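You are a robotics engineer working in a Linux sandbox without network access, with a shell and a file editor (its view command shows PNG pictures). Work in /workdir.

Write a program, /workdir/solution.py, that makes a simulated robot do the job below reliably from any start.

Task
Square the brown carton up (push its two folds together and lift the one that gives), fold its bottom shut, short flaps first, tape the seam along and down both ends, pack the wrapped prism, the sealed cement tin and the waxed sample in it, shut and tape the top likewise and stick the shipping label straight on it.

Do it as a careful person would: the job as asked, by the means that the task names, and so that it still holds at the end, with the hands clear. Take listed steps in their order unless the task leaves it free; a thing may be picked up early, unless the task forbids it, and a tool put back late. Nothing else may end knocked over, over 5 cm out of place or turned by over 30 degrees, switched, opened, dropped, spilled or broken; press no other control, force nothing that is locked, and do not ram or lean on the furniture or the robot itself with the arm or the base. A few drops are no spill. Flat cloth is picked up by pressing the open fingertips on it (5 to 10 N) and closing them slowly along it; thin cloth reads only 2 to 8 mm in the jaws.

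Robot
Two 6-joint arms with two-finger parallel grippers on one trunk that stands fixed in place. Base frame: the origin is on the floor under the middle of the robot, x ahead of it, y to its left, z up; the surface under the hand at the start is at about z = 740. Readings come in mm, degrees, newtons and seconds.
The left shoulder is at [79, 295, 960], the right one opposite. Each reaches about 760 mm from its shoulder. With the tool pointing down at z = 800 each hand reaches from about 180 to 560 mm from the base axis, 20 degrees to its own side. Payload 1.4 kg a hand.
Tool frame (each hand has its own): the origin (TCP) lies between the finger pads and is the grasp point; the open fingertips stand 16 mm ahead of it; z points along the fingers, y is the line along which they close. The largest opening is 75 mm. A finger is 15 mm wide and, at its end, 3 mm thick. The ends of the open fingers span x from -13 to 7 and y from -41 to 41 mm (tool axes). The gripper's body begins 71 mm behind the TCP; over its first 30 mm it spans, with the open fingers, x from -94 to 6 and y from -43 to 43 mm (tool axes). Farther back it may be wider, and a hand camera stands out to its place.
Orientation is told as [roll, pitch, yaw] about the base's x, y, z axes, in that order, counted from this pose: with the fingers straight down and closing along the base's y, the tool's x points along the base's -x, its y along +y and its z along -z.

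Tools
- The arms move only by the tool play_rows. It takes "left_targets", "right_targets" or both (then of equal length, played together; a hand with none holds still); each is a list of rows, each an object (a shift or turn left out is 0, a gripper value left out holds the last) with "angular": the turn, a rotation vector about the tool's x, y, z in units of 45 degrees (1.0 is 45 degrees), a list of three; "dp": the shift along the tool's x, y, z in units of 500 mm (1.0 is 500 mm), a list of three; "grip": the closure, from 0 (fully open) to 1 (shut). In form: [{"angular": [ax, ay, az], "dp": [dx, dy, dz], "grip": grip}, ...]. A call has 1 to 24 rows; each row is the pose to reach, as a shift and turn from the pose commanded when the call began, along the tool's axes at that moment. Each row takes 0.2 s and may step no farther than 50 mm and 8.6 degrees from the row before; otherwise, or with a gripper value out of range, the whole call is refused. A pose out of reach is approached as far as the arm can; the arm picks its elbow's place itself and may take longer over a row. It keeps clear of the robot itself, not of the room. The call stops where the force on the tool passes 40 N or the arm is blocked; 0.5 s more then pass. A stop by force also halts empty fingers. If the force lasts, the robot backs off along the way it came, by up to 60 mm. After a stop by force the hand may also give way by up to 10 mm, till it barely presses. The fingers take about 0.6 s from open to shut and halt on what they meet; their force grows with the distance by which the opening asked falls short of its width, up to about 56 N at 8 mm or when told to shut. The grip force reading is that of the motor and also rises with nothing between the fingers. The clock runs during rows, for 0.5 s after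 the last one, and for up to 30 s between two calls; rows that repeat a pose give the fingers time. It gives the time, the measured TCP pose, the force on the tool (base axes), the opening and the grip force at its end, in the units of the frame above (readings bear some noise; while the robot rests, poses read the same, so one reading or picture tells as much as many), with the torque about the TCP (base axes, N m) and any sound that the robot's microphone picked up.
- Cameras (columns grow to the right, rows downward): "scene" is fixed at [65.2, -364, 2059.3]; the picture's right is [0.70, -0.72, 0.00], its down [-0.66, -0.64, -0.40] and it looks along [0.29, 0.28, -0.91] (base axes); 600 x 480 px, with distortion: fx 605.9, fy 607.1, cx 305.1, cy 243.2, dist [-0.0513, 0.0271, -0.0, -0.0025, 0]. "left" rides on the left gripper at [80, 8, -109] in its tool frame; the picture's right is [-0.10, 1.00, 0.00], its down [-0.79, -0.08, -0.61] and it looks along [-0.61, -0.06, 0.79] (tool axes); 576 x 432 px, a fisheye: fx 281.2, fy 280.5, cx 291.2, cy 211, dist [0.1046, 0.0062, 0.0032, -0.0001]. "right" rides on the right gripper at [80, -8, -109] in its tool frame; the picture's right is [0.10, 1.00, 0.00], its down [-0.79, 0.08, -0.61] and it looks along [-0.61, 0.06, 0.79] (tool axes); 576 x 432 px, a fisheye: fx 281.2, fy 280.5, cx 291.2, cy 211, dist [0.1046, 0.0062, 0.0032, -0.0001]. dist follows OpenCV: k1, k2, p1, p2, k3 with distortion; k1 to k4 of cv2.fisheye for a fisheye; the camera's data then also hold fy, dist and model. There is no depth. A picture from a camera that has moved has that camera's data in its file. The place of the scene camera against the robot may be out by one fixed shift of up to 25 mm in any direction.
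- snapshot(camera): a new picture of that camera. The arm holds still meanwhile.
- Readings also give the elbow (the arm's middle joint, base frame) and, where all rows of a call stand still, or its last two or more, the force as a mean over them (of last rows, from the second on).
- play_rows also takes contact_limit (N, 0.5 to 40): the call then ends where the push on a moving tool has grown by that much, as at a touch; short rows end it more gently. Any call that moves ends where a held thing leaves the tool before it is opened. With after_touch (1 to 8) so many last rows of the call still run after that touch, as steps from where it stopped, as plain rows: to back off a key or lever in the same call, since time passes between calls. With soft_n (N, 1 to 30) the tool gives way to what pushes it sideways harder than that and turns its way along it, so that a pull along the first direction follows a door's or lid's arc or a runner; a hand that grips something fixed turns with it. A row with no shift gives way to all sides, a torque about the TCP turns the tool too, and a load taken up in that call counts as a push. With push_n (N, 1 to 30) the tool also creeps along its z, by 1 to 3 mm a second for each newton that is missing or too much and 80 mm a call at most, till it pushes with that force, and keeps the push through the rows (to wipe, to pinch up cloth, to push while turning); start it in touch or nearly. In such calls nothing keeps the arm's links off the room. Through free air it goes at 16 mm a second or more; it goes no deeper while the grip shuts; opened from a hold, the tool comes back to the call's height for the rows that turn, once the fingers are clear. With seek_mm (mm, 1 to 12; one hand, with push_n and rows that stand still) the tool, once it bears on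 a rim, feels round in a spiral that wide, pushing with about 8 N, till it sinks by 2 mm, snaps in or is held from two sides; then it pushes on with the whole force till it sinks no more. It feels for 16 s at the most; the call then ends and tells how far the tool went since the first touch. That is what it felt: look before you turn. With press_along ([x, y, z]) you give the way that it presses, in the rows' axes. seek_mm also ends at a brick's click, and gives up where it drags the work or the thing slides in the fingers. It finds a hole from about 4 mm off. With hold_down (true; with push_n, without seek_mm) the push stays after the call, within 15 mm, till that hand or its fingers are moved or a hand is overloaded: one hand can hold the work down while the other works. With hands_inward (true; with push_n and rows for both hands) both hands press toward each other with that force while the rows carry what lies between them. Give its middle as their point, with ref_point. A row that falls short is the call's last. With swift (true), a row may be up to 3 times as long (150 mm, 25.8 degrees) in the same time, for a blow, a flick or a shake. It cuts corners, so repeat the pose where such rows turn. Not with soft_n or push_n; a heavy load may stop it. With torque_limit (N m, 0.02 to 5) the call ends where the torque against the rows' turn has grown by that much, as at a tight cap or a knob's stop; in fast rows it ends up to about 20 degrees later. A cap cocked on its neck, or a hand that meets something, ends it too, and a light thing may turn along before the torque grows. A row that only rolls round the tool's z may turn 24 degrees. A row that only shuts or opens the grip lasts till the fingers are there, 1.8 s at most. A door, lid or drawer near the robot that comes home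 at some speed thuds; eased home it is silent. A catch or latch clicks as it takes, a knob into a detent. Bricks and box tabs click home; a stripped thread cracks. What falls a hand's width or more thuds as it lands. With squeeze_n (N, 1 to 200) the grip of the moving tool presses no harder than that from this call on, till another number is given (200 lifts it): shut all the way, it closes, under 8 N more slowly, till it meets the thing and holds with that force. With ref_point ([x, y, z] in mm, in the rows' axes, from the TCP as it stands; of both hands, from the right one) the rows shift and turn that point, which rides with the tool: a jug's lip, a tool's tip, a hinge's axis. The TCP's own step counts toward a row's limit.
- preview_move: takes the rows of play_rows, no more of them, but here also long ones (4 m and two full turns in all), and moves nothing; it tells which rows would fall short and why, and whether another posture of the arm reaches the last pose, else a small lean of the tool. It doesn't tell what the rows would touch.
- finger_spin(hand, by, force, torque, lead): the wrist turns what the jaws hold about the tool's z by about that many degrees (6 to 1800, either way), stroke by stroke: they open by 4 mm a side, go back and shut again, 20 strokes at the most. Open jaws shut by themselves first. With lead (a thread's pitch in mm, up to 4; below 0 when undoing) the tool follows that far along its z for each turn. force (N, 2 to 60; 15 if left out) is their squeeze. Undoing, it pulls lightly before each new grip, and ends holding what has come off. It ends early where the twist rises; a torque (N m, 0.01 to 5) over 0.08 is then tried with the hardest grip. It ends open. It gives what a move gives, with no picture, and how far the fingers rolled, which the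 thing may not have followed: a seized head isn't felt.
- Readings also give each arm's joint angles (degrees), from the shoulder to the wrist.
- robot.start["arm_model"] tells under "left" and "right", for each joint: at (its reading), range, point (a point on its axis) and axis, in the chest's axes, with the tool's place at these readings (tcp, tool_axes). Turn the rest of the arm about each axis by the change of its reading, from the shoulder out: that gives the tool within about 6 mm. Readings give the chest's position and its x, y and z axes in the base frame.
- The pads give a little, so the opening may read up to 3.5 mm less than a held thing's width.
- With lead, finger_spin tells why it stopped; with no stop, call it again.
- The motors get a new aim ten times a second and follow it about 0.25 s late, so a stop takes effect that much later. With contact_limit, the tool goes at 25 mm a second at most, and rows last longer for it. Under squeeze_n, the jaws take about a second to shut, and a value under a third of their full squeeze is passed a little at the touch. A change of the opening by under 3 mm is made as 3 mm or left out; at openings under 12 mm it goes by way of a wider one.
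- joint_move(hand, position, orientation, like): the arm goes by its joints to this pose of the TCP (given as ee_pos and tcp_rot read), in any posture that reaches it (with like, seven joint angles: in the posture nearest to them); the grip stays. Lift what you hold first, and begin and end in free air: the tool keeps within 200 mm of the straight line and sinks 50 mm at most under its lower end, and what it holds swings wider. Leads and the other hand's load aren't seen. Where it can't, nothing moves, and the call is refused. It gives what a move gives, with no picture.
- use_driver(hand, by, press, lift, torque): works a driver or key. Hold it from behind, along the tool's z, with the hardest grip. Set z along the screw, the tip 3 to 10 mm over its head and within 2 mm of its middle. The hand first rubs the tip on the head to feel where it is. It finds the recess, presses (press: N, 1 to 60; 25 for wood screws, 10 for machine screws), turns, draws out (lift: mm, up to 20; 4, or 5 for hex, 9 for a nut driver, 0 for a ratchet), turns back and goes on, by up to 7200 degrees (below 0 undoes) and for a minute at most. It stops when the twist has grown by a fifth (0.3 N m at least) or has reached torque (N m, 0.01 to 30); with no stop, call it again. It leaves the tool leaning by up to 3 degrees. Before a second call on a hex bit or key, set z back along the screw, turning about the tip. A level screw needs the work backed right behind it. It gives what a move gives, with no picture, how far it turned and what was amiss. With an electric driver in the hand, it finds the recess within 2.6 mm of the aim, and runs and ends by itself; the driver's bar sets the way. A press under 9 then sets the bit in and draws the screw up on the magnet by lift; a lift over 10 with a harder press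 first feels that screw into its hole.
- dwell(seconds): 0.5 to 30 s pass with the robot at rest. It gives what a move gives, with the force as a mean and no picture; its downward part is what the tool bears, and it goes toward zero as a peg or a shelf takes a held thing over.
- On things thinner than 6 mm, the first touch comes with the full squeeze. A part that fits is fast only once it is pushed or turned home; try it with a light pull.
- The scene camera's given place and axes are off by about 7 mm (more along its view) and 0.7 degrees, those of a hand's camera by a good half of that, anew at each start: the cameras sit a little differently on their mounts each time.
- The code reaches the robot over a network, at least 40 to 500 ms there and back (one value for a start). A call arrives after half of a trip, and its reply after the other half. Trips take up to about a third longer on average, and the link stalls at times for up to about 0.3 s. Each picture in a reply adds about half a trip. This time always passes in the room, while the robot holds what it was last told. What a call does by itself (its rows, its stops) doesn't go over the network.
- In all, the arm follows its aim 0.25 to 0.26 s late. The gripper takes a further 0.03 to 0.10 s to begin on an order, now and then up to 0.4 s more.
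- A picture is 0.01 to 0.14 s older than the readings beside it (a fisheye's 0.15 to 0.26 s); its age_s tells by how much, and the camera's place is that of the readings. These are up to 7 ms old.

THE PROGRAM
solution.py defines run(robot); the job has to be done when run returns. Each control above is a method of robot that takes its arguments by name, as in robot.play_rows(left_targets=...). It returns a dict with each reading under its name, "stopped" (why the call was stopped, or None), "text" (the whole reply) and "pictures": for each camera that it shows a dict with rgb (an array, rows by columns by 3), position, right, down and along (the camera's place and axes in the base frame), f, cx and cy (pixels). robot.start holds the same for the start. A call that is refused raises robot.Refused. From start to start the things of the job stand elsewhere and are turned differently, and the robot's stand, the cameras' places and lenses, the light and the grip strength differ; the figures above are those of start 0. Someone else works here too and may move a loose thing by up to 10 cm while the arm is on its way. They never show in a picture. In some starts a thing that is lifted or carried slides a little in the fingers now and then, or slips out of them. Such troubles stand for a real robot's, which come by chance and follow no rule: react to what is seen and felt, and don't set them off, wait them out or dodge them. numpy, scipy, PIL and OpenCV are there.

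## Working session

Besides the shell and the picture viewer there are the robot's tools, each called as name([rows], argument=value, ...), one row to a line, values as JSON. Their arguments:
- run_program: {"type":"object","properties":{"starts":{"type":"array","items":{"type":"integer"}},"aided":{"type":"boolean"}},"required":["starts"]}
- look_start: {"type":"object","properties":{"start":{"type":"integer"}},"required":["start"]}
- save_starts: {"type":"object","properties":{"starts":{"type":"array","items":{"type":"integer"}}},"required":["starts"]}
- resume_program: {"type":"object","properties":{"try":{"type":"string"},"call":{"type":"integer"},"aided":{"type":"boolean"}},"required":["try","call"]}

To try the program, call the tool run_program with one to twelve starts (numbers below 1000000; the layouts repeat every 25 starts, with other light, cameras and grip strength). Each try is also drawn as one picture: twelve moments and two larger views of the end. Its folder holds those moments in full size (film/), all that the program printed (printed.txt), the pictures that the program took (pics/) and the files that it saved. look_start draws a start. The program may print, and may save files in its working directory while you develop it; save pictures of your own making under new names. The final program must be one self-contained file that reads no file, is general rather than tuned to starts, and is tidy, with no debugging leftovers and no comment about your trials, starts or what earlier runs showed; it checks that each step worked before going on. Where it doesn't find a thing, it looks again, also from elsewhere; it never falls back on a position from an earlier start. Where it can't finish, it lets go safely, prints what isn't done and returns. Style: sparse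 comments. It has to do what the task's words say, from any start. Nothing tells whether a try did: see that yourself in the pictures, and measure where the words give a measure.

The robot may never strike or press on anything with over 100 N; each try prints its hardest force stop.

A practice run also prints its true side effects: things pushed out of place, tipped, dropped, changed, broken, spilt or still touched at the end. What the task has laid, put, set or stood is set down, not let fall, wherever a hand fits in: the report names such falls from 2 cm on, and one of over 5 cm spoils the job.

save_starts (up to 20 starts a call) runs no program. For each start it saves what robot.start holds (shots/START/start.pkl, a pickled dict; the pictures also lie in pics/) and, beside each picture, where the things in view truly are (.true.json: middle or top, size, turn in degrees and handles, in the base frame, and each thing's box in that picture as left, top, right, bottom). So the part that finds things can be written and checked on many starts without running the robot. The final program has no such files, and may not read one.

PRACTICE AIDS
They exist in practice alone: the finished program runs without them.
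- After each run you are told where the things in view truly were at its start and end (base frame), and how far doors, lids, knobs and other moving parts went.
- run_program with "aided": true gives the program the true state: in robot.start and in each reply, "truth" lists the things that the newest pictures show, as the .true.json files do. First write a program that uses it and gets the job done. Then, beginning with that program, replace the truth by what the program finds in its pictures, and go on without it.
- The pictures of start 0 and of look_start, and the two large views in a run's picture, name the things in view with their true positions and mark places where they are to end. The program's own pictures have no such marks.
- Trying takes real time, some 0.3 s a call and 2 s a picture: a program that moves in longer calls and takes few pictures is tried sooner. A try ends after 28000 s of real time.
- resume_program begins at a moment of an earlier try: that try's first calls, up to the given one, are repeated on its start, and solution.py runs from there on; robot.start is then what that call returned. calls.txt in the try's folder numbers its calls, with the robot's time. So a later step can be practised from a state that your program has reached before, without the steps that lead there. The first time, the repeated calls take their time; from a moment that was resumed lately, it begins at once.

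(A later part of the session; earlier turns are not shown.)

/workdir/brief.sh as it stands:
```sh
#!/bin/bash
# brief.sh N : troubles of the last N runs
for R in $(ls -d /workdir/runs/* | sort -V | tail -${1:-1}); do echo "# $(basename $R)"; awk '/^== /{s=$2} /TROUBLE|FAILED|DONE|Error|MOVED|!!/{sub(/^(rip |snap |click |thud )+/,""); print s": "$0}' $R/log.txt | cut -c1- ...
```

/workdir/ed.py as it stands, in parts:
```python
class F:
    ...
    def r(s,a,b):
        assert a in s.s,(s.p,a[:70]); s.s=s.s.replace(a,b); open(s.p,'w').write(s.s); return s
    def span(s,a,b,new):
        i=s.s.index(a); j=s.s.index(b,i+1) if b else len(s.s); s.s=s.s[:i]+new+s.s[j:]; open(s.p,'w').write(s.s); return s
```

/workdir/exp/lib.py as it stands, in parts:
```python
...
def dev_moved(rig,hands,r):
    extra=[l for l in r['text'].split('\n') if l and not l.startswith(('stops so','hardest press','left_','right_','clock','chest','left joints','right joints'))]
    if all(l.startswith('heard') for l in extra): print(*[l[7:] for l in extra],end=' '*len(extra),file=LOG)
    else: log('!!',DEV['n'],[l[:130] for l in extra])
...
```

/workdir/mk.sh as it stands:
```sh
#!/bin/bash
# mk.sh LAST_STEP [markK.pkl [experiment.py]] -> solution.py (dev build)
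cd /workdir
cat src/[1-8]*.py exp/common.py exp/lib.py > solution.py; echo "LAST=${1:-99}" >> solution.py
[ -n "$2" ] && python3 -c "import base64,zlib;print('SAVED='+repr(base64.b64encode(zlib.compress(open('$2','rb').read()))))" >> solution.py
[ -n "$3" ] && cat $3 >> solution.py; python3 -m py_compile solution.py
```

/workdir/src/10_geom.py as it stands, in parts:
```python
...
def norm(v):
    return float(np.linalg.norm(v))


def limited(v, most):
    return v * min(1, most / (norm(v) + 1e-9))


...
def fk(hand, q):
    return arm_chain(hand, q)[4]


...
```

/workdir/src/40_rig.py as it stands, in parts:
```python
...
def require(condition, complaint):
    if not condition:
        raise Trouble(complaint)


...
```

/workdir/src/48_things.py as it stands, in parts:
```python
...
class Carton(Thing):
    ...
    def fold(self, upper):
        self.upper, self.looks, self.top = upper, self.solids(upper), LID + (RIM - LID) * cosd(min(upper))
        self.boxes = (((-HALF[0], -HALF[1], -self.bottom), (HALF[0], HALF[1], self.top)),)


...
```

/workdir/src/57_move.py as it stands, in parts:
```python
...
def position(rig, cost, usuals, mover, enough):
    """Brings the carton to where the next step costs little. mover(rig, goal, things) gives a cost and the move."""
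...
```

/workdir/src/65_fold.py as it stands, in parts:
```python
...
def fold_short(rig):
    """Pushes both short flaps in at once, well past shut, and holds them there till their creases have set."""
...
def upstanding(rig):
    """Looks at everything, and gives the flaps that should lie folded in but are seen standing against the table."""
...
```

```bash
cd /workdir && cat src/50_sight.py
```

```text
def ramp(value, low, high):
    return np.clip((value - low) / (high - low), 0, 1)


# From a pixel's warmth (red over blue), green and light, all as logs against the table's, to its share of a colour.
COLOURS = {
    "table": lambda w, g, l: ramp(np.abs(w), 0.14, 0.07) * ramp(l, -0.6, -0.45) * ramp(l, 0.4, 0.25),
    "card": lambda w, g, l: ramp(w, 0.08, 0.66) * ramp(np.abs(g - 0.06), 0.22, 0.14),
    "tape": lambda w, g, l: ramp(w, 0.85, 1.05) * ramp(np.abs(g - 0.08), 0.22, 0.14),
    "red": lambda w, g, l: ramp(g, 0, -0.3),
    "yellow": lambda w, g, l: ramp(g, 0.17, 0.3),
    "blue": lambda w, g, l: ramp(w, -0.02, -0.36),
    "warm": lambda w, g, l: ramp(w, 0.03, 0.2),
    "white": lambda w, g, l: ramp(l, -0.1, 0.35) * ramp(w, 0.6, 0.4),
    "paper": lambda w, g, l: ramp(w, 0.62, 0.34) * ramp(w, 0.04, 0.14) * ramp(l, -0.25, 0),
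    "dark": lambda w, g, l: ramp(l, -0.12, -0.42) * ramp(np.abs(w - 0.1), 0.25, 0.12),
}


def tones(view):
    r, g, b = np.log(cv2.GaussianBlur(view.rgb.astype(np.float32), (0, 0), 0.7) + 8).transpose(2, 0, 1)
    return np.dstack([r - b, g - (r + b) / 2, (r + g + b) / 3])


def level_grid(z, step):
    x, y = np.meshgrid(np.arange(150.0, 1100, step), np.arange(-1000.0, 800, step), indexing="ij")
    return np.dstack([x, y, np.full_like(x, z)])


def table_tone(views):
    """The table is the coldest large surface before the robot."""
    points, found = level_grid(TABLE, 8)[26:80, 65:170], []
    for view in views:
        px = view.project(points)
        found.append(view.sample(px, tones(view))[view.sample(px, view.clear) > 0.9])
    found = np.vstack(found)
    found = found[found[:, 2] > np.median(found[:, 2]) - 0.25]
    return np.median(found[np.abs(found[:, 0] - np.percentile(found[:, 0], 18)) < 0.06], 0)


def share(view, colour):
    if colour not in view.shares:
        view.shares[colour] = COLOURS[colour](*(tones(view) - view.tints[view.camera]).transpose(2, 0, 1)).astype(np.float32)
    return view.shares[colour]


def clear_of(view, things, margin=0):
    """Which pixels are clear of the robot and, by so many pixels, of the things."""
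    clear = view.clear.copy()
    for solid in (apply(thing.T, solid) for thing in things for solid in sum(thing.looks.values(), [])):
        if apply(inv(view.T), solid)[:, 2].min() > 0:
            cv2.fillConvexPoly(clear, cv2.convexHull(view.project((solid + solid[:, None]) / 2).reshape(-1, 2).astype(np.int32)), 0)
    return cv2.erode(clear, np.ones((2 * margin + 1,) * 2, np.uint8))


def past(views, thing, others):
    """The views without the other things that may hide the thing, or be taken for it."""
    views = [copy.copy(view) for view in views]
    for view in views:
        far = {t: norm(apply(t.T, t.middle) - view.T[:3, 3]) for t in (thing, *others) if t.T is not None}
        view.clear = clear_of(view, [t for t in others if t.hint == thing.hint or far[t] < far.get(thing, 0)], 1)
    return views


def level_map(views, colour, z, others=()):
    """The share of a colour all over a level plane, leaving out the other things."""
    grid = level_grid(z, 5)
    total, weight = np.zeros((2, *grid.shape[:2]), np.float32)
    for view in views:
        px, sight = view.project(grid), grid - view.T[:3, 3]
        seen = view.sample(px, clear_of(view, others)) * (-sight[..., 2] > 0.5 * np.linalg.norm(sight, axis=-1))
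        total += view.sample(px, share(view, colour)) * seen
        weight += seen
    return grid, total / np.maximum(weight, 1)


def table_outline(views, known):
    """The convex hull of what is seen of the table top, and of points known to lie on it."""
    grid, table = level_map(views, "table", TABLE)
    count, labels, stats, _ = cv2.connectedComponentsWithStats(
        cv2.morphologyEx((table > 0.55).astype(np.uint8), cv2.MORPH_OPEN, cv2.getStructuringElement(cv2.MORPH_ELLIPSE, (7, 7))))
    large = [k for k in range(1, count) if stats[k, 4] > 0.04 * stats[1:, 4].max()]
    return cv2.convexHull(np.vstack([grid[np.isin(labels, large)], *known])[:, :2].astype(np.float32))


def silhouette(solids, eye, step):
    """Points on the outline of convex solids as seen from the eye, as weights of their corners, and the normals there."""
    corners = np.vstack(solids) - eye
    local = corners @ axes(corners.mean(0), x=(1, 0.3, 0.1))
    weights, normals, cones, first = [], [], [], 0
    for solid in solids if local[:, 2].min() > 15 else []:
        own = local[first:first + len(solid)]
        a = first + cv2.convexHull((1000 * own[:, :2] / own[:, 2:]).astype(np.float32), returnPoints=False)[:, 0]
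        b, first = np.roll(a, -1), first + len(solid)
        n = np.cross(corners[b], corners[a])
        cones.append(n / (np.linalg.norm(n, axis=1)[:, None] + 1e-9))
        run = np.r_[0, np.cumsum(np.linalg.norm(n, axis=1) / np.linalg.norm(corners[a], axis=1))]
        edge, t = np.divmod(np.interp(np.arange(step / 2, run[-1], step), run, np.arange(len(run))), 1)
        edge, pick = edge.astype(int), np.eye(len(corners))
        weights.append(pick[a[edge]] * (1 - t[:, None]) + pick[b[edge]] * t[:, None])
        normals.append(cones[-1][edge])
    weights, normals = np.vstack([np.zeros((0, len(corners))), *weights]), np.vstack([np.zeros((0, 3)), *normals])
    free = np.ones(len(weights), bool)
    for cone, off in itertools.product(cones, (0.3, 5)):
        free &= ((weights @ corners + off * normals) @ cone.T).max(1) > 0
    return weights[free], normals[free]


def edges(view, colour, points, normals, reach):
    """Searches so far (mm) along the normals for where a colour ends: which points show, which have an edge, and how far out."""
    pixel = max(0.6, norm(points.mean(0) - view.T[:3, 3]) / view.f[0])
    steps = np.arange(-6 - round(2 * reach / pixel), 7 + round(2 * reach / pixel)) * pixel / 2
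    lines = view.project(points[:, None] + normals[:, None] * steps[:, None])
    own, clear = view.sample(lines, share(view, colour)), view.sample(lines, view.clear) > 0.9
    fits = clear[:, :-12] & clear[:, 12:] & (np.maximum(own[:, :-12], own[:, 3:-9]) > 0.65) & (own[:, 12:] < 0.4)
    slope = (own[:, 4:-8] - own[:, 8:-4]) * fits
    peak = np.abs(np.arange(slope.shape[1]) - slope.argmax(1)[:, None]) <= 3
    weight = np.maximum(slope, 0) ** 2 * peak + 1e-12
    return clear[:, len(steps) // 2], slope.max(1) > 0.15, weight @ steps[6:-6] / weight.sum(1)


def traced(looks, views, reach, step=8.0):
    """For each view and colour: the outline's weights, the edges found, their normals, and how many points show."""
    for view, (colour, solids) in itertools.product(views, looks.items()):
        weights, normals = silhouette(solids, view.T[:3, 3], step)
        if len(weights):
            points = weights @ np.vstack(solids)
            shown, good, out = edges(view, colour, points, normals, reach)
            yield view, colour, weights[good], (points + normals * out[:, None])[good], normals[good], (shown | good).sum()


def placed(looks, T):
    return {colour: [apply(T, solid) for solid in solids] for colour, solids in looks.items()}


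def nudged(T, x):
    return pose(T[:3, 3] + (x[0], x[1], 0), rz(x[2]) @ T[:3, :3])


def robust_fit(misfit, x, scale, weight, rounds=2):
    """Gauss-Newton steps on Cauchy-weighted misfits, with a unit prior on x. Also gives the doubt that is left."""
    for _ in range(rounds):
        r = misfit(x)
        J = np.column_stack([(misfit(x + d * 1e-3) - r) / 1e-3 for d in np.eye(len(x))])
        step = np.zeros(len(x))
        for _ in range(6):
            w = weight ** 2 / (1 + ((r + J @ step) / scale) ** 2)
            spread = np.linalg.inv(J.T @ (J * w[:, None]) + np.eye(len(x)))
            step = -spread @ (J.T @ (w * r) + x)
        x = x + step
    return x, np.sqrt(np.diag(spread))


def fit_outline(shape, doubt, views, reaches=(12, 8, 5, 4)):
    """Fits the numbers that shape() takes to the pictures. Also gives their doubt and the share of the outline that agrees."""
    def misfit(x):
        corners = {colour: np.vstack(solids) for colour, solids in shape(x * doubt).items()}
        return np.concatenate([[0]] + [((w @ corners[colour] - p) * n).sum(1) for _, colour, w, p, n, _ in found])

    x = np.zeros(len(doubt))
    for reach in reaches:
        found = list(traced(shape(x * doubt), views, reach))
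        x, left = robust_fit(misfit, x, reach / 2.5, 0.25, 1)
    return x * doubt, left * doubt, (np.abs(misfit(x)) < 3.5).sum() / (4 + sum(f[-1] for f in found))


def agreement(looks, views, shifts, depth):
    """How well the outline agrees with the pictures after each of the shifts."""
    total, count = np.zeros(len(shifts)), 1
    for view, (colour, solids) in itertools.product(views, looks.items()):
        weights, normals = silhouette(solids, view.T[:3, 3], np.ptp(np.vstack(solids), axis=0).max() / 12)
        if len(weights):
            inner, outer = (view.project(weights @ np.vstack(solids) + side * depth * normals + shifts[:, None]) for side in (-1, 1))
            own = share(view, colour)
            value = view.sample(inner, own) * (1 - view.sample(outer, own)) * view.sample(outer, view.clear) - view.sample(inner, share(view, "table"))
            total += (value * view.sample(inner, view.clear)).sum(1)
            count += len(weights)
    return total / count


def sweep(thing, views, T, reach, turn):
    """The best pose on a coarse grid round T."""
    corners = np.vstack(sum(thing.looks.values(), []))
    size, middle = np.ptp(corners, axis=0), (corners.min(0) + corners.max(0)) / 2
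    step = 12.0 if size[1] > 125 else 7.0
    line = np.arange(-(reach // step), reach // step + 1) * step
    shifts = np.array([(x, y, 0) for x in line for y in line if math.hypot(x, y) <= reach])
    turns = np.linspace(-turn, turn, 1 + 2 * math.ceil(turn * size.max() / step / 130)) if thing.period else [0]
    best = (-math.inf, T)
    for P in (turned(T, rz(a), apply(T, middle)) for a in turns):
        values = agreement(placed(thing.looks, P), views, shifts, 0.75 * step)
        if values.max() > best[0]:
            best = (values.max(), shifted(P, shifts[values.argmax()]))
    return best


def shows(thing, views, T, colour=None):
    """The largest share of a thing's middle part that one of the views shows, in this colour if one is given."""
    corners = next(iter(thing.looks.values()))[0]
    points = apply(T, np.vstack([corners.mean(0) + (corners - corners.mean(0)) * k for k in (0.15, 0.35, 0.55, 0.75)]))
    return max(v.sample(v.project(points), v.clear * (share(v, colour) if colour else 1)).mean() for v in views)


def refine(thing, views, T, within=4):
    """How well the pictures fit the thing near T (0 where they do not place it within so many mm), and its pose."""
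    x, doubt, agreed = fit_outline(lambda x: placed(thing.looks, nudged(T, x)), vec(12, 12, 6 if thing.period else 0.01), views)
    return agreed * (doubt[:2].max() < within and shows(thing, views, nudged(T, x), thing.hint) > 0.1), nudged(T, x)


def track(thing, views, T):
    """Like refine, for a thing that may have been shifted."""
    near = refine(thing, views, T)
    if near[0] > 0.66:
        return near
    far = refine(thing, views, sweep(thing, views, T, 130, 45)[1])
    return far if far[0] > near[0] + 0.05 else near


def likeliest(found):
    return max([(0.0, None), *found], key=lambda f: f[0])


def corner_of(blank, views):
    """How far the lying carton stands open."""
    def fit(corner):
        x, _, agreed = fit_outline(lambda x: placed(blank.solids(corner and max(6, corner + x[3])), nudged(blank.T, x)), vec(10, 10, 4, 8), views)
        return agreed + 0.06 * (corner == 0), corner and max(6, corner + x[3])

    score, corner = max(map(fit, (0, 20, 40, 55, 70, 85)))
    return corner if score > 0.6 else blank.corner


def discover(thing, views, table, others):
    """Like refine, for a thing that may lie anywhere on the table."""
    corners = np.vstack(next(iter(thing.looks.values())))
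    size, middle = np.ptp(corners, axis=0), (corners.min(0) + corners.max(0)) / 2
    grid, hint = level_map(views, thing.hint, TABLE + thing.height + middle[2], others)
    on_top = cv2.fillConvexPoly(np.zeros(hint.shape, np.uint8), ((table[:, 0] - grid[0, 0, :2]) / 5)[:, ::-1].astype(np.int32), 1)
    hint, found = cv2.GaussianBlur(hint * on_top, (0, 0), size[:2].min() / 15), []
    for _ in range(5):
        seed = grid[np.unravel_index(hint.argmax(), hint.shape)]
        if hint.max() > 0.04:
            best = sorted(views, key=lambda v: -shows(thing, [v], place(seed, rz(-90), middle)) - 0.2 * (not v.fisheye))
            found.append(sweep(thing, best[:2], place(seed, rz(-90), middle), 20 + size.max() / 4, thing.period / 2))
        hint *= np.linalg.norm(grid - seed, axis=-1) > 30 + size.max() / 3
    return likeliest(refine(thing, views, T) for _, T in sorted(found, key=lambda f: -f[0])[:3])
```

```bash
cd /workdir && cat > /tmp/e.py <<'EOF'
from ed import F
F(40).span('''        for h in steps[0]:
            arm = self.arm[h]
            if reply["stopped"]:''','''        dev_moved(''','''        for h, arm in self.arm.items():
            if reply["stopped"]:
                track = [arm.command] + [step[h][0] if h in step else arm.command for step in steps]
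                track = [a + (b - a) * t for a, b in zip(track, track[1:]) for t in np.linspace(0, 1, 9)]
                reached = min(track, key=lambda q: norm(fk(h, q)[:3, 3] - arm.told[:3, 3]))
                arm.command = arm.q.copy() if "now the measured one" in reply["text"] else reached
                arm.aim, arm.lean, arm.sure = arm.q.copy(), np.zeros(6), False
            elif h in steps[0]:
                arm.command, arm.aim, arm.lean = steps[-1][h][:3]
                arm.sure &= f"{h} hand out of reach" not in reply["text"]
''').r('arm.miss > 22','arm.miss > 15').r('''            for h in paths:
                extra[h] = limited(''','''            for h in paths:
                require(self.arm[h].miss < 25, f"the {h} hand is held up")
                extra[h] = limited(''')
F(65).r('carton.fold((80, 80, 0, 0))','carton.fold((80, 80) + carton.upper[2:])').r('''    carton = rig.carton
    position(rig, closing_cost''','''    carton = rig.carton
    if min(carton.upper[:2]) < 40 or 0 < carton.upper[2] < 20:
        fold_short(rig)
    position(rig, closing_cost''')
EOF
PYTHONPATH=. python3 /tmp/e.py; cat ed.py; grep -n -A16 'row = re.search' src/40_rig.py | tail -6; grep -h '^!!\| !!' runs/11[0-9]_*/log.txt runs/120_*/log.txt | grep -o 'out of reach.*' | cut -c1-150 | sort | uniq -c | sort -rn | head -5
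```

```text
class F:
    def __init__(s,n):
        import glob; s.p=glob.glob(f'/workdir/src/{n}_*.py')[0] if isinstance(n,int) else n; s.s=open(s.p).read()
    def r(s,a,b):
        assert a in s.s,(s.p,a[:70]); s.s=s.s.replace(a,b); open(s.p,'w').write(s.s); return s
    def span(s,a,b,new):
        i=s.s.index(a); j=s.s.index(b,i+1) if b else len(s.s); s.s=s.s[:i]+new+s.s[j:]; open(s.p,'w').write(s.s); return s
257-        dev_moved(self, list(steps[0]), reply)  # dev
258-        return reply["stopped"], max(1, int(row[1]) - 1) if row else len(steps)
259-
260-    def go(self, hand, *poses, mm=30.0, deg=5.0, opening=None, push=np.zeros(3), rest=1):
261-        self.run({hand: through([self.arm[hand].goal, *poses], mm, deg)}, {hand: opening}, {hand: push}, rest)
262-
      1 out of reach, approached as far as the arm can: row 12 (row 12: joint 4 at its end (1 is at the shoulder); short by 6.0 ']
      1 out of reach, approached as far as the arm can: row 1 (row 1: the arm can't take that pose from this posture; short by 0"]
      1 out of reach, approached as far as the arm can: row 1 (row 1: the arm can't take that pose from this posture; short by "]
```

```bash
cd /workdir && cat > /tmp/e.py <<'EOF'
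from ed import F
F(65).r('if min(carton.upper[:2]) < 40 or 0 < carton.upper[2] < 20:','if 0 < carton.upper[2] < 20:').r('standing = upstanding(rig)','standing = [side for side in upstanding(rig) if side > 1]')
EOF
PYTHONPATH=. python3 /tmp/e.py; ./mk.sh 99
```

```text
(no output)
```

run_program(starts=[4,14,22,23,24], aided=true)

```text
start 4: the program ran to its end; ended at 744 s after 307 calls; force stops 0; side effects: none; picture: runs/122_start4/film.png
truly, at the start (base frame, mm): brown carton middle [500.0, -241.0, 742.0], turned -92.0 degrees; wrapped prism middle [468.0, 92.0, 760.0], turned 172.0 degrees; brown carton inside top [456.0, -239.0, 818.0], turned -92.0 degrees; sealed cement tin middle [591.0, 3.0, 760.0], turned 30.0 degrees; waxed sample middle [447.0, 215.0, 760.0], turned -6.0 degrees; shipping label middle [725.0, -6.0, 815.0], turned -66.0 degrees; brown carton left bottom flap middle [417.0, -203.0, 748.0], turned to 0.0 degrees (shut 90.0, open 0.0); brown carton front bottom flap middle [412.0, -238.0, 742.0], turned to 0.0 degrees (shut 90.0, open 0.0); brown carton left wall middle [502.0, -206.0, 748.0], turned to 2.0 degrees (shut 90.0, open 0.0); brown carton back bottom flap middle [406.0, -388.0, 751.0], turned to 0.0 degrees (shut 90.0, open 0.0); brown carton left top flap middle [587.0, -209.0, 748.0], turned to 0.0 degrees (shut 90.0, open 0.0); brown carton right bottom flap middle [409.0, -423.0, 744.0], turned to -0.0 degrees (shut 90.0, open 0.0); brown carton back wall middle [495.0, -391.0, 751.0], turned to 178.0 degrees (shut 90.0, open 0.0); brown carton front top flap middle [589.0, -244.0, 742.0], turned to 0.0 degrees (shut 90.0, open 0.0); brown carton right wall middle [494.0, -426.0, 744.0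], turned to 2.0 degrees (shut 90.0, open 0.0); brown carton back top flap middle [584.0, -394.0, 751.0], turned to 0.0 degrees (shut 90.0, open 0.0)
truly, at the end (base frame, mm): brown carton middle [436.0, -10.0, 742.0], turned -87.0 degrees; wrapped prism middle [442.0, -290.0, 760.0], turned -177.0 degrees; brown carton inside top [392.0, -12.0, 818.0], turned -87.0 degrees; sealed cement tin middle [429.0, 307.0, 760.0], turned 39.0 degrees; waxed sample middle [447.0, 215.0, 760.0], turned -6.0 degrees; shipping label middle [725.0, -6.0, 815.0], turned -66.0 degrees; brown carton left bottom flap middle [350.0, 21.0, 748.0], turned to 0.0 degrees (shut 90.0, open 0.0)
truly, parts that move: brown carton left bottom flap turns from 90 (shut) to 0 (open) degrees: 0 at the start, 0 to 0 on the way, 0 at the end; brown carton front bottom flap turns from 90 (shut) to 0 (open) degrees: 0 at the start, 0 to 0.1 on the way, 0.1 at the end; brown carton left wall turns from 90 (shut) to 0 (open) degrees: 2 at the start, 2 to 2 on the way, 2 at the end; brown carton back bottom flap turns from 90 (shut) to 0 (open) degrees: 0 at the start, 0 to 0 on the way, 0 at the end; brown carton left top flap turns from 90 (shut) to 0 (open) degrees: 0 at the start, 0 to 0 on the way, 0 at the end; brown carton right bottom flap turns from 90 (shut) to 0 (open) degrees: -0 at the start, -0 to -0 on the way, -0 at the end; brown carton back wall turns from 90 (shut) to 0 (open) degrees: 178 at the start, 178 to 178 on the way, 178 at the end; brown carton front top flap turns from 90 (shut) to 0 (open) degrees: 0 at the start, 0 to 0 on the way, 0 at the end
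setback: stopped in row 8 (left hand): the held thing left the tool; the commanded pose is now the measured one
setback: found elsewhere than expected: wrapped prism
setback: found elsewhere than expected: wrapped prism
setback: the right hand has slipped off the fold
setback: the carton is out of reach
setback: the carton is not to be found
setback: the carton is not to be found
setback: the carton is not to be found
setback: the carton is not to be found
setback: the carton is not to be found

start 14: the program ran to its end; ended at 981 s after 469 calls; force stops 0; side effects: none; picture: runs/122_start14/film.png
truly, at the start (base frame, mm): wrapped prism middle [375.0, 96.0, 760.0], turned -91.0 degrees; brown carton inside top [477.0, -168.0, 818.0], turned -129.0 degrees; sealed cement tin middle [493.0, 70.0, 760.0], turned -174.0 degrees; waxed sample middle [643.0, 181.0, 760.0], turned -56.0 degrees; shipping label middle [659.0, 38.0, 815.0], turned -115.0 degrees; brown carton back bottom flap middle [349.0, -257.0, 751.0], turned to 0.0 degrees (shut 90.0, open 0.0); brown carton right bottom flap middle [330.0, -287.0, 744.0], turned to -0.0 degrees (shut 90.0, open 0.0); brown carton front bottom flap middle [442.0, -140.0, 742.0], turned to 0.0 degrees (shut 90.0, open 0.0); brown carton left bottom flap middle [467.0, -115.0, 748.0], turned to 0.0 degrees (shut 90.0, open 0.0); brown carton back wall middle [418.0, -313.0, 751.0], turned to 178.0 degrees (shut 90.0, open 0.0); brown carton left wall middle [533.0, -168.0, 748.0], turned to 2.0 degrees (shut 90.0, open 0.0); brown carton back top flap middle [487.0, -368.0, 751.0], turned to 0.0 degrees (shut 90.0, open 0.0); label feeder middle [682.0, 27.0, 777.0], turned -115.0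 degrees; brown carton front top flap middle [581.0, -251.0, 742.0], turned to 0.0 degrees (shut 90.0, open 0.0); brown carton left top flap middle [600.0, -221.0, 748.0], turned to 0.0 degrees (shut 90.0, open 0.0)
truly, at the end (base frame, mm): brown carton middle [323.0, 84.0, 792.0], turned 84.0 degrees; wrapped prism middle [464.0, 292.0, 760.0], turned -86.0 degrees; brown carton inside top [399.0, 75.0, 748.0], turned 84.0 degrees; sealed cement tin middle [519.0, 301.0, 760.0], turned -168.0 degrees; waxed sample middle [643.0, 181.0, 760.0], turned -56.0 degrees; shipping label middle [659.0, 38.0, 815.0], turned -115.0 degrees; brown carton right top flap middle [412.0, 186.0, 877.0], turned to 0.0 degrees (shut 90.0, open 0.0); brown carton right wall middle [412.0, 186.0, 792.0], turned to 89.8 degrees (shut 90.0, open 0.0); red tape gun middle [456.0, -517.0, 769.0], turned 45.0 degrees; brown carton front top flap middle [323.0, 84.0, 881.0], turned to -0.3 degrees (shut 90.0, open 0.0); brown carton right bottom flap middle [408.0, 148.0, 746.0], turned to 89.9 degrees (shut 90.0, open 0.0); brown carton back top flap middle [476.0, 67.0, 881.0], turned to 0.1 degrees (shut 90.0, open 0.0); brown carton front bottom flap middle [361.0, 79.0, 742.0], turned to 90.2 degrees (shut 90.0, open 0.0); brown carton back wall middle [476.0, 67.0, 792.0], turned to 90.2 degrees (shut 90.0, open 0.0); brown carton back bottom flap middle [438.0, 71.0, 742.0], turned to 90.2 degrees (shut 90.0, open 0.0)
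truly, parts that move: brown carton back bottom flap turns from 90 (shut) to 0 (open) degrees: 0 at the start, -1.4 to 90.3 on the way, 90.2 at the end; brown carton right bottom flap turns from 90 (shut) to 0 (open) degrees: -0 at the start, -0 to 134.7 on the way, 89.9 at the end; brown carton front bottom flap turns from 90 (shut) to 0 (open) degrees: 0 at the start, -0.5 to 90.3 on the way, 90.2 at the end; brown carton left bottom flap turns from 90 (shut) to 0 (open) degrees: 0 at the start, 0 to 135.8 on the way, 89.9 at the end; brown carton back wall turns from 90 (shut) to 0 (open) degrees: 178 at the start, 45 to 178 on the way, 90.2 at the end; brown carton left wall turns from 90 (shut) to 0 (open) degrees: 2 at the start, 2 to 135 on the way, 89.8 at the end; brown carton back top flap turns from 90 (shut) to 0 (open) degrees: 0 at the start, -0.9 to 1.5 on the way, 0.1 at the end; brown carton front top flap turns from 90 (shut) to 0 (open) degrees: 0 at the start, -1.5 to 1.4 on the way, -0.3 at the end
setback: no place for the carton is in reach
setback: the wrapped prism is not in the jaws
setback: the wrapped prism is out of reach
setback: the wrapped prism is out of reach
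setback: the wrapped prism is out of reach
setback: the wrapped prism is out of reach
setback: the wrapped prism is out of reach

start 22: the program ran to its end; ended at 1283 s after 621 calls; force stops 0; side effects: none; picture: runs/122_start22/film.png
truly, at the start (base frame, mm): brown carton middle [466.0, -32.0, 742.0], turned -47.0 degrees; wrapped prism middle [371.0, 231.0, 760.0], turned 96.0 degrees; brown carton inside top [433.0, -63.0, 818.0], turned -47.0 degrees; sealed cement tin middle [479.0, 165.0, 760.0], turned -169.0 degrees; waxed sample middle [452.0, 280.0, 760.0], turned 23.0 degrees; shipping label middle [584.0, 293.0, 815.0], turned -68.0 degrees; brown carton left bottom flap middle [380.0, -64.0, 748.0], turned to 0.0 degrees (shut 90.0, open 0.0); brown carton front bottom flap middle [401.0, -93.0, 742.0], turned to 0.0 degrees (shut 90.0, open 0.0); brown carton left wall middle [442.0, -7.0, 748.0], turned to 2.0 degrees (shut 90.0, open 0.0); label feeder middle [608.0, 303.0, 777.0], turned -68.0 degrees; brown carton left top flap middle [505.0, 51.0, 748.0], turned to 0.0 degrees (shut 90.0, open 0.0); brown carton back bottom flap middle [503.0, -203.0, 751.0], turned to 0.0 degrees (shut 90.0, open 0.0); brown carton front top flap middle [531.0, 28.0, 742.0], turned to 0.0 degrees (shut 90.0, open 0.0); brown carton back wall middle [568.0, -142.0, 751.0], turned to 178.0 degrees (shut 90.0, open 0.0); brown carton back top flap middle [633.0, -82.0, 751.0], turned to 0.0 degrees (shut 90.0, open 0.0)
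truly, at the end (base frame, mm): brown carton middle [450.0, -171.0, 792.0], turned 105.0 degrees; shipping label middle [554.0, -141.0, 845.0], turned -162.0 degrees; brown carton left top flap middle [543.0, -223.0, 839.0], turned to 89.9 degrees (shut 90.0, open 0.0); brown carton front top flap middle [487.0, -161.0, 843.0], turned to 90.2 degrees (shut 90.0, open 0.0); brown carton left wall middle [553.0, -260.0, 792.0], turned to 89.8 degrees (shut 90.0, open 0.0); label feeder middle [608.0, 303.0, 777.0], turned -68.0 degrees; red tape gun middle [600.0, -361.0, 769.0], turned 28.0 degrees; brown carton back top flap middle [562.0, -142.0, 843.0], turned to 90.3 degrees (shut 90.0, open 0.0); brown carton right top flap middle [506.0, -80.0, 839.0], turned to 89.9 degrees (shut 90.0, open 0.0)
truly, parts that move: brown carton left bottom flap turns from 90 (shut) to 0 (open) degrees: 0 at the start, -0.4 to 137 on the way, 89.7 at the end; brown carton front bottom flap turns from 90 (shut) to 0 (open) degrees: 0 at the start, 0 to 90.3 on the way, 90 at the end; brown carton left wall turns from 90 (shut) to 0 (open) degrees: 2 at the start, 2 to 135 on the way, 89.8 at the end; brown carton left top flap turns from 90 (shut) to 0 (open) degrees: 0 at the start, 0 to 128.6 on the way, 89.9 at the end; brown carton back bottom flap turns from 90 (shut) to 0 (open) degrees: 0 at the start, -2.8 to 90.3 on the way, 90 at the end; brown carton front top flap turns from 90 (shut) to 0 (open) degrees: 0 at the start, -1.5 to 90.2 on the way, 90.2 at the end; brown carton back wall turns from 90 (shut) to 0 (open) degrees: 178 at the start, 45 to 178 on the way, 90.2 at the end; brown carton back top flap turns from 90 (shut) to 0 (open) degrees: 0 at the start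, -1.3 to 90.3 on the way, 90.3 at the end
setback: stopped in row 7 (left hand): the held thing left the tool; the commanded pose is now the measured one
setback: the label feeder is not where it was

start 23: the program ran to its end; ended at 1245 s after 584 calls; force stops 0; side effects: none; picture: runs/122_start23/film.png
truly, at the start (base frame, mm): brown carton middle [448.0, -74.0, 742.0], turned -79.0 degrees; wrapped prism middle [404.0, 266.0, 760.0], turned -106.0 degrees; brown carton inside top [404.0, -82.0, 818.0], turned -79.0 degrees; sealed cement tin middle [500.0, 125.0, 760.0], turned 125.0 degrees; waxed sample middle [495.0, 237.0, 760.0], turned 56.0 degrees; shipping label middle [612.0, 159.0, 815.0], turned -103.0 degrees; brown carton left bottom flap middle [358.0, -56.0, 748.0], turned to 0.0 degrees (shut 90.0, open 0.0); brown carton front bottom flap middle [361.0, -91.0, 742.0], turned to 0.0 degrees (shut 90.0, open 0.0); brown carton left wall middle [441.0, -39.0, 748.0], turned to 2.0 degrees (shut 90.0, open 0.0); brown carton back bottom flap middle [389.0, -238.0, 751.0], turned to 0.0 degrees (shut 90.0, open 0.0); brown carton left top flap middle [524.0, -23.0, 748.0], turned to 0.0 degrees (shut 90.0, open 0.0); brown carton back wall middle [477.0, -221.0, 751.0], turned to 178.0 degrees (shut 90.0, open 0.0); brown carton front top flap middle [535.0, -57.0, 742.0], turned to 0.0 degrees (shut 90.0, open 0.0); label feeder middle [637.0, 154.0, 777.0], turned -103.0 degrees; brown carton back top flap middle [564.0, -204.0, 751.0], turned to 0.0 degrees (shut 90.0, open 0.0)
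truly, at the end (base frame, mm): brown carton middle [474.0, -274.0, 792.0], turned 129.0 degrees; shipping label middle [515.0, -240.0, 845.0], turned -141.0 degrees; brown carton front top flap middle [503.0, -250.0, 843.0], turned to 90.3 degrees (shut 90.0, open 0.0); red tape gun middle [503.0, -492.0, 769.0], turned -16.0 degrees; brown carton left top flap middle [579.0, -283.0, 839.0], turned to 90.0 degrees (shut 90.0, open 0.0); brown carton right top flap middle [487.0, -167.0, 839.0], turned to 90.0 degrees (shut 90.0, open 0.0); brown carton back top flap middle [563.0, -200.0, 843.0], turned to 90.2 degrees (shut 90.0, open 0.0); brown carton left wall middle [603.0, -312.0, 792.0], turned to 89.3 degrees (shut 90.0, open 0.0); brown carton right wall middle [463.0, -137.0, 792.0], turned to 89.3 degrees (shut 90.0, open 0.0); brown carton back wall middle [592.0, -176.0, 792.0], turned to 90.7 degrees (shut 90.0, open 0.0)
truly, parts that move: brown carton left bottom flap turns from 90 (shut) to 0 (open) degrees: 0 at the start, 0 to 135.6 on the way, 89.7 at the end; brown carton front bottom flap turns from 90 (shut) to 0 (open) degrees: 0 at the start, -0.4 to 90.3 on the way, 90 at the end; brown carton left wall turns from 90 (shut) to 0 (open) degrees: 2 at the start, 2 to 135 on the way, 89.3 at the end; brown carton back bottom flap turns from 90 (shut) to 0 (open) degrees: 0 at the start, -1.8 to 90.3 on the way, 90 at the end; brown carton left top flap turns from 90 (shut) to 0 (open) degrees: 0 at the start, -5 to 124.3 on the way, 90 at the end; brown carton back wall turns from 90 (shut) to 0 (open) degrees: 178 at the start, 45 to 178 on the way, 90.7 at the end; brown carton front top flap turns from 90 (shut) to 0 (open) degrees: 0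 at the start, -1.5 to 90.3 on the way, 90.3 at the end; brown carton back top flap turns from 90 (shut) to 0 (open) degrees: 0 at the start, -1.1 to 90.3 on the way, 90.2 at the end

start 24: the program ran to its end; ended at 600 s after 209 calls; force stops 0; side effects: none; picture: runs/122_start24/film.png
truly, at the start (base frame, mm): wrapped prism middle [335.0, 222.0, 760.0], turned -103.0 degrees; brown carton inside top [411.0, -154.0, 818.0], turned -107.0 degrees; sealed cement tin middle [310.0, -31.0, 760.0], turned 157.0 degrees; waxed sample middle [431.0, 244.0, 760.0], turned 161.0 degrees; shipping label middle [544.0, 104.0, 815.0], turned -102.0 degrees; brown carton left bottom flap middle [383.0, -108.0, 748.0], turned to 0.0 degrees (shut 90.0, open 0.0); brown carton front bottom flap middle [368.0, -141.0, 742.0], turned to 0.0 degrees (shut 90.0, open 0.0); brown carton back bottom flap middle [324.0, -284.0, 751.0], turned to 0.0 degrees (shut 90.0, open 0.0); brown carton left wall middle [464.0, -134.0, 748.0], turned to 2.0 degrees (shut 90.0, open 0.0); brown carton back wall middle [408.0, -310.0, 751.0], turned to 178.0 degrees (shut 90.0, open 0.0); brown carton left top flap middle [545.0, -159.0, 748.0], turned to 0.0 degrees (shut 90.0, open 0.0); brown carton front top flap middle [538.0, -194.0, 742.0], turned to 0.0 degrees (shut 90.0, open 0.0); label feeder middle [569.0, 99.0, 777.0], turned -102.0 degrees; brown carton back top flap middle [493.0, -337.0, 751.0], turned to 0.0 degrees (shut 90.0, open 0.0)
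truly, at the end (base frame, mm): brown carton middle [380.0, -82.0, 742.0], turned -70.0 degrees; wrapped prism middle [335.0, 222.0, 760.0], turned -103.0 degrees; sealed cement tin middle [443.0, 345.0, 760.0], turned 156.0 degrees; waxed sample middle [431.0, 244.0, 760.0], turned 161.0 degrees; shipping label middle [544.0, 104.0, 815.0], turned -102.0 degrees; brown carton right bottom flap middle [337.0, -214.0, 819.0], turned to -0.0 degrees (shut 90.0, open 0.0); red tape gun middle [480.0, -522.0, 769.0], turned 4.0 degrees; brown carton right wall middle [417.0, -185.0, 819.0], turned to 91.5 degrees (shut 90.0, open 0.0); brown carton back bottom flap middle [295.0, -108.0, 895.0], turned to 0.0 degrees (shut 90.0, open 0.0); brown carton back wall middle [379.0, -78.0, 895.0], turned to 88.5 degrees (shut 90.0, open 0.0); brown carton right top flap middle [497.0, -157.0, 819.0], turned to -0.0 degrees (shut 90.0, open 0.0); brown carton left top flap middle [422.0, 54.0, 819.0], turned to 0.0 degrees (shut 90.0, open 0.0); brown carton front bottom flap middle [297.0, -112.0, 742.0], turned to 0.1 degrees (shut 90.0, open 0.0); brown carton left wall middle [342.0, 25.0, 819.0], turned to 91.5 degrees (shut 90.0, open 0.0); brown carton back top flap middle [462.0, -48.0, 895.0], turned to 0.0 degrees (shut 90.0, open 0.0); brown carton left bottom flap middle [262.0, -3.0, 819.0], turned to 0.0 degrees (shut 90.0, open 0.0)
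truly, parts that move: brown carton left bottom flap turns from 90 (shut) to 0 (open) degrees: 0 at the start, 0 to 0 on the way, 0 at the end; brown carton front bottom flap turns from 90 (shut) to 0 (open) degrees: 0 at the start, 0 to 0.1 on the way, 0.1 at the end; brown carton back bottom flap turns from 90 (shut) to 0 (open) degrees: 0 at the start, 0 to 0 on the way, 0 at the end; brown carton left wall turns from 90 (shut) to 0 (open) degrees: 2 at the start, 2 to 135 on the way, 91.5 at the end; brown carton back wall turns from 90 (shut) to 0 (open) degrees: 178 at the start, 45 to 178 on the way, 88.5 at the end; brown carton left top flap turns from 90 (shut) to 0 (open) degrees: 0 at the start, 0 to 0 on the way, 0 at the end; brown carton front top flap turns from 90 (shut) to 0 (open) degrees: 0 at the start, 0 to 0 on the way, 0 at the end; brown carton back top flap turns from 90 (shut) to 0 (open) degrees: 0 at the start, 0 to 0 on the way, 0 at the end
setback: the carton is out of reach
setback: the carton is out of reach
setback: the carton is out of reach
setback: the carton is out of reach
setback: the carton is out of reach
setback: the carton is out of reach
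```

```bash
cd /workdir && ./brief.sh 5
```

```text
# 122_start4
2: !! 48 ['stopped in row 8 (left hand): the held thing left the tool; the commanded pose is now the measured one']
2: TROUBLE 48 stopped in row 8 (left hand): the held thing left the tool; the commanded pose is now the measured one ['square', 'position', 'make_room', 'shift_item', 'go
2:     MOVED 107 wrapped prism 0.80 (442 -405 -2) err 0 -1 0 0
2: TROUBLE 107 found elsewhere than expected: wrapped prism ['square', 'push_folds', 'watch']
2:     MOVED 121 wrapped prism 0.83 (451 -386 2) err 0 -2 0 0
2: TROUBLE 121 found elsewhere than expected: wrapped prism ['square', 'push_folds', 'watch']
2: TROUBLE 149 the right hand has slipped off the fold ['square']
3: TROUBLE 161 the carton is out of reach ['fold_short', 'position']
3: TROUBLE 190 the carton is not to be found ['survey', 'find_carton']
3: TROUBLE 218 the carton is not to be found ['survey', 'find_carton']
3: TROUBLE 246 the carton is not to be found ['survey', 'find_carton']
3: TROUBLE 274 the carton is not to be found ['survey', 'find_carton']
# 122_start14
2: TROUBLE 162 no place for the carton is in reach ['square', 'position']
7: TROUBLE 432 the wrapped prism is not in the jaws ['<lambda>', 'pack', 'take']
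7: TROUBLE 440 the wrapped prism is out of reach ['<lambda>', 'pack', 'lay_ready', 'shift_item']
7: TROUBLE 447 the wrapped prism is out of reach ['<lambda>', 'pack', 'lay_ready', 'shift_item']
7: TROUBLE 453 the wrapped prism is out of reach ['<lambda>', 'pack', 'lay_ready', 'shift_item']
7: TROUBLE 459 the wrapped prism is out of reach ['<lambda>', 'pack', 'lay_ready', 'shift_item']
7: TROUBLE 465 the wrapped prism is out of reach ['<lambda>', 'pack', 'lay_ready', 'shift_item']
7: FAILED packing the prism
# 122_start22
2: !! 60 ['stopped in row 7 (left hand): the held thing left the tool; the commanded pose is now the measured one']
2: TROUBLE 60 stopped in row 7 (left hand): the held thing left the tool; the commanded pose is now the measured one ['square', 'make_room', 'shift_item', 'go']
9:     MOVED 397 label feeder 0.59 (590 294 -77) err 1 6 0 -9
9: TROUBLE 397 the label feeder is not where it was ['<lambda>', 'pack', 'take', 'sight']
14: DONE #621 t1282
# 122_start23
14: DONE #584 t1243
# 122_start24
2: !! spare right -6.6 -11 87 17 91 68 -39
2: !! spare right -6.6 -11 87 17 91 68 -39
3: TROUBLE 173 the carton is out of reach ['fold_short', 'position']
3: TROUBLE 179 the carton is out of reach ['fold_short', 'position']
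3: TROUBLE 185 the carton is out of reach ['fold_short', 'position']
3: TROUBLE 192 the carton is out of reach ['fold_short', 'position']
3: TROUBLE 198 the carton is out of reach ['fold_short', 'position']
3: TROUBLE 206 the carton is out of reach ['fold_short', 'position']
3: FAILED folding the short bottom flaps
```

```bash
cd /workdir; sed -n '/^== 2/,$p' runs/122_start4/log.txt | cut -c1-130 | head -44; echo; sed -n '/^== 2/,$p' runs/122_start24/log.txt | cut -c1-130 | head -42
```

```text
== 2 squaring the carton #41 t96 cpu7
position squaring_cost (500 -241 -92) here 999
   goal (443 -108 -84) 18
shift sealed cement tin left (589 1 -90) to (430 312 -84) 5
    own 44 sealed cement tin 0.85 (592 6 -90) err 2 2 0 0
   took sealed cement tin 53.2
!! 48 ['stopped in row 8 (left hand): the held thing left the tool; the commanded pose is now the measured one']
TROUBLE 48 stopped in row 8 (left hand): the held thing left the tool; the commanded pose is now the measured one ['square', 'posi
position squaring_cost (500 -241 -92) here 999
   goal (443 -108 -84) 19
shift sealed cement tin left (586 2 -90) to (430 312 -84) 5
    own 60 sealed cement tin 0.86 (590 8 -90) err 2 2 0 0
   took sealed cement tin 52.8
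    saw 72 sealed cement tin 0.63 (425 312 -84) err 0 6 0 0
position squaring_cost (437 -108 -85) here 11
shift wrapped prism right (467 92 -8) to (472 -450 -2) 6
    own 88 wrapped prism 0.00 (468 94 -8) err 0 -2 0 0
   took wrapped prism 39.9
    MOVED 107 wrapped prism 0.80 (442 -405 -2) err 0 -1 0 0
TROUBLE 107 found elsewhere than expected: wrapped prism ['square', 'push_folds', 'watch']
    saw 116 label feeder 0.51 (722 -7 -66) err 0 -3 0 0
    saw 116 sealed cement tin 0.63 (425 311 -84) err 0 6 0 0
position squaring_cost (437 -108 -85) here 16
    MOVED 121 wrapped prism 0.83 (451 -386 2) err 0 -2 0 0
TROUBLE 121 found elsewhere than expected: wrapped prism ['square', 'push_folds', 'watch']
    saw 131 label feeder 0.54 (722 -7 -66) err 0 -3 0 0
    saw 131 sealed cement tin 0.64 (426 311 -84) err 0 6 0 0
position squaring_cost (437 -106 -85) here 16
   clamp 52 -1 25 F -2 -2 1 | -59 -1 31 F 2 -1 1 |
   clamp 37 0 3 F -1 0 0 | -109 -15 54 F 0 -2 -1 |
   pushed 34 #143 th 2 off -96 7 0 rot 0 0 -2 0 0 0 0/- 0 - 0
   swing 88 -20 -3 -6 #145 th 2 off -96 7 0 rot 0 0 -2 0 0 0 0/- 0 - 0
   swing 95 -7 -2 -19 #147 th 2 off -96 7 0 rot 0 0 -2 0 0 0 0/- 0 - 0
   swing 26 -1 0 0 #149 th 2 off -96 7 0 rot 0 0 -2 0 0 0 0/- 0 - 0
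TROUBLE 149 the right hand has slipped off the fold ['square']
    saw 158 carton 0.25 (322 -186 -85) err 170 -124 0 2
    saw 161 carton 0.27 (443 -113 -86) err 104 2 0 1
    saw 161 carton 0.58 (339 -109 -175) err 93 -102 0 -88
    saw 161 sealed cement tin 0.63 (425 312 -84) err 0 6 0 0
== 3 folding the short bottom flaps #161 t367 cpu35 th 2 - 0 0 0/- 0 0 0
position short_cost (189 -122 818 z->-85) here 999
   goal (422 -22 -84) 30
   via False
TROUBLE 161 the carton is out of reach ['fold_short', 'position']

== 2 squaring the carton #41 t72 cpu7
position squaring_cost (453 -166 -107) here 999
   goal (394 -80 -68) 53
shift sealed cement tin left (308 -33 -90) to (439 344 -91) 0
    own 45 sealed cement tin 0.86 (308 -28 -90) err 3 -2 0 0
   took sealed cement tin 52.7
position squaring_cost (392 -87 -65) here 999
   goal (382 -154 -108) 22
position squaring_cost (389 -161 -118) here 999
   goal (394 -80 -68) 48
position squaring_cost (384 -78 -68) here 106
   goal (382 -154 -108) 22
position squaring_cost (394 -159 -117) here 999
   goal (394 -80 -68) 48
position squaring_cost (384 -78 -68) here 106
   goal (382 -154 -108) 22
position squaring_cost (393 -158 -116) here 999
   goal (394 -80 -68) 48
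position squaring_cost (384 -77 -67) here 109
!! spare right -6.6 -11 87 17 91 68 -39
!! spare right -6.6 -11 87 17 91 68 -39
   clamp 3 3 3 F -18 -1 5 | -3 9 3 F 18 3 1 |
   clamp -1 3 -2 F -16 1 12 | -9 26 -2 F 19 1 0 |
   pushed 12 #155 th 13 off -4 0 0 rot 0 0 -1 0 0 0 0/- 0 0 0
   swing 90 -7 -2 -3 #158 th 104 off 16 -6 0 rot 0 0 -7 0 0 0 0/- 0 - 0
   swing 95 -5 -2 -11 #160 th 116 off 29 -8 0 rot 0 0 -8 0 0 0 0/0 0 - 0
   swing 141 27 -10 11 #165 th 135 off 13 -9 0 rot 0 0 -5 0 0 0 0/0 0 - 0
   swing 88 -1 1 3 #168 th 92 off 3 -5 0 rot 0 0 -3 0 0 0 0/- 0 - 0
== 3 folding the short bottom flaps #173 t394 cpu66 th 92 0 0 0 0/0 0 - 0
position short_cost (380 -80 818 z->-160) here 999
   goal (404 -114 -98) 40
   via False
TROUBLE 173 the carton is out of reach ['fold_short', 'position']
    saw 179 label feeder 0.54 (541 107 -103) err -3 -3 0 -1
position short_cost (379 -80 818 z->-160) here 999
   goal (399 -114 -95) 37
   via False
TROUBLE 179 the carton is out of reach ['fold_short', 'position']
    saw 185 label feeder 0.55 (541 107 -103) err -3 -3 0 -1
position short_cost (379 -80 818 z->-160) here 999
   goal (399 -114 -95) 38
   via False
```

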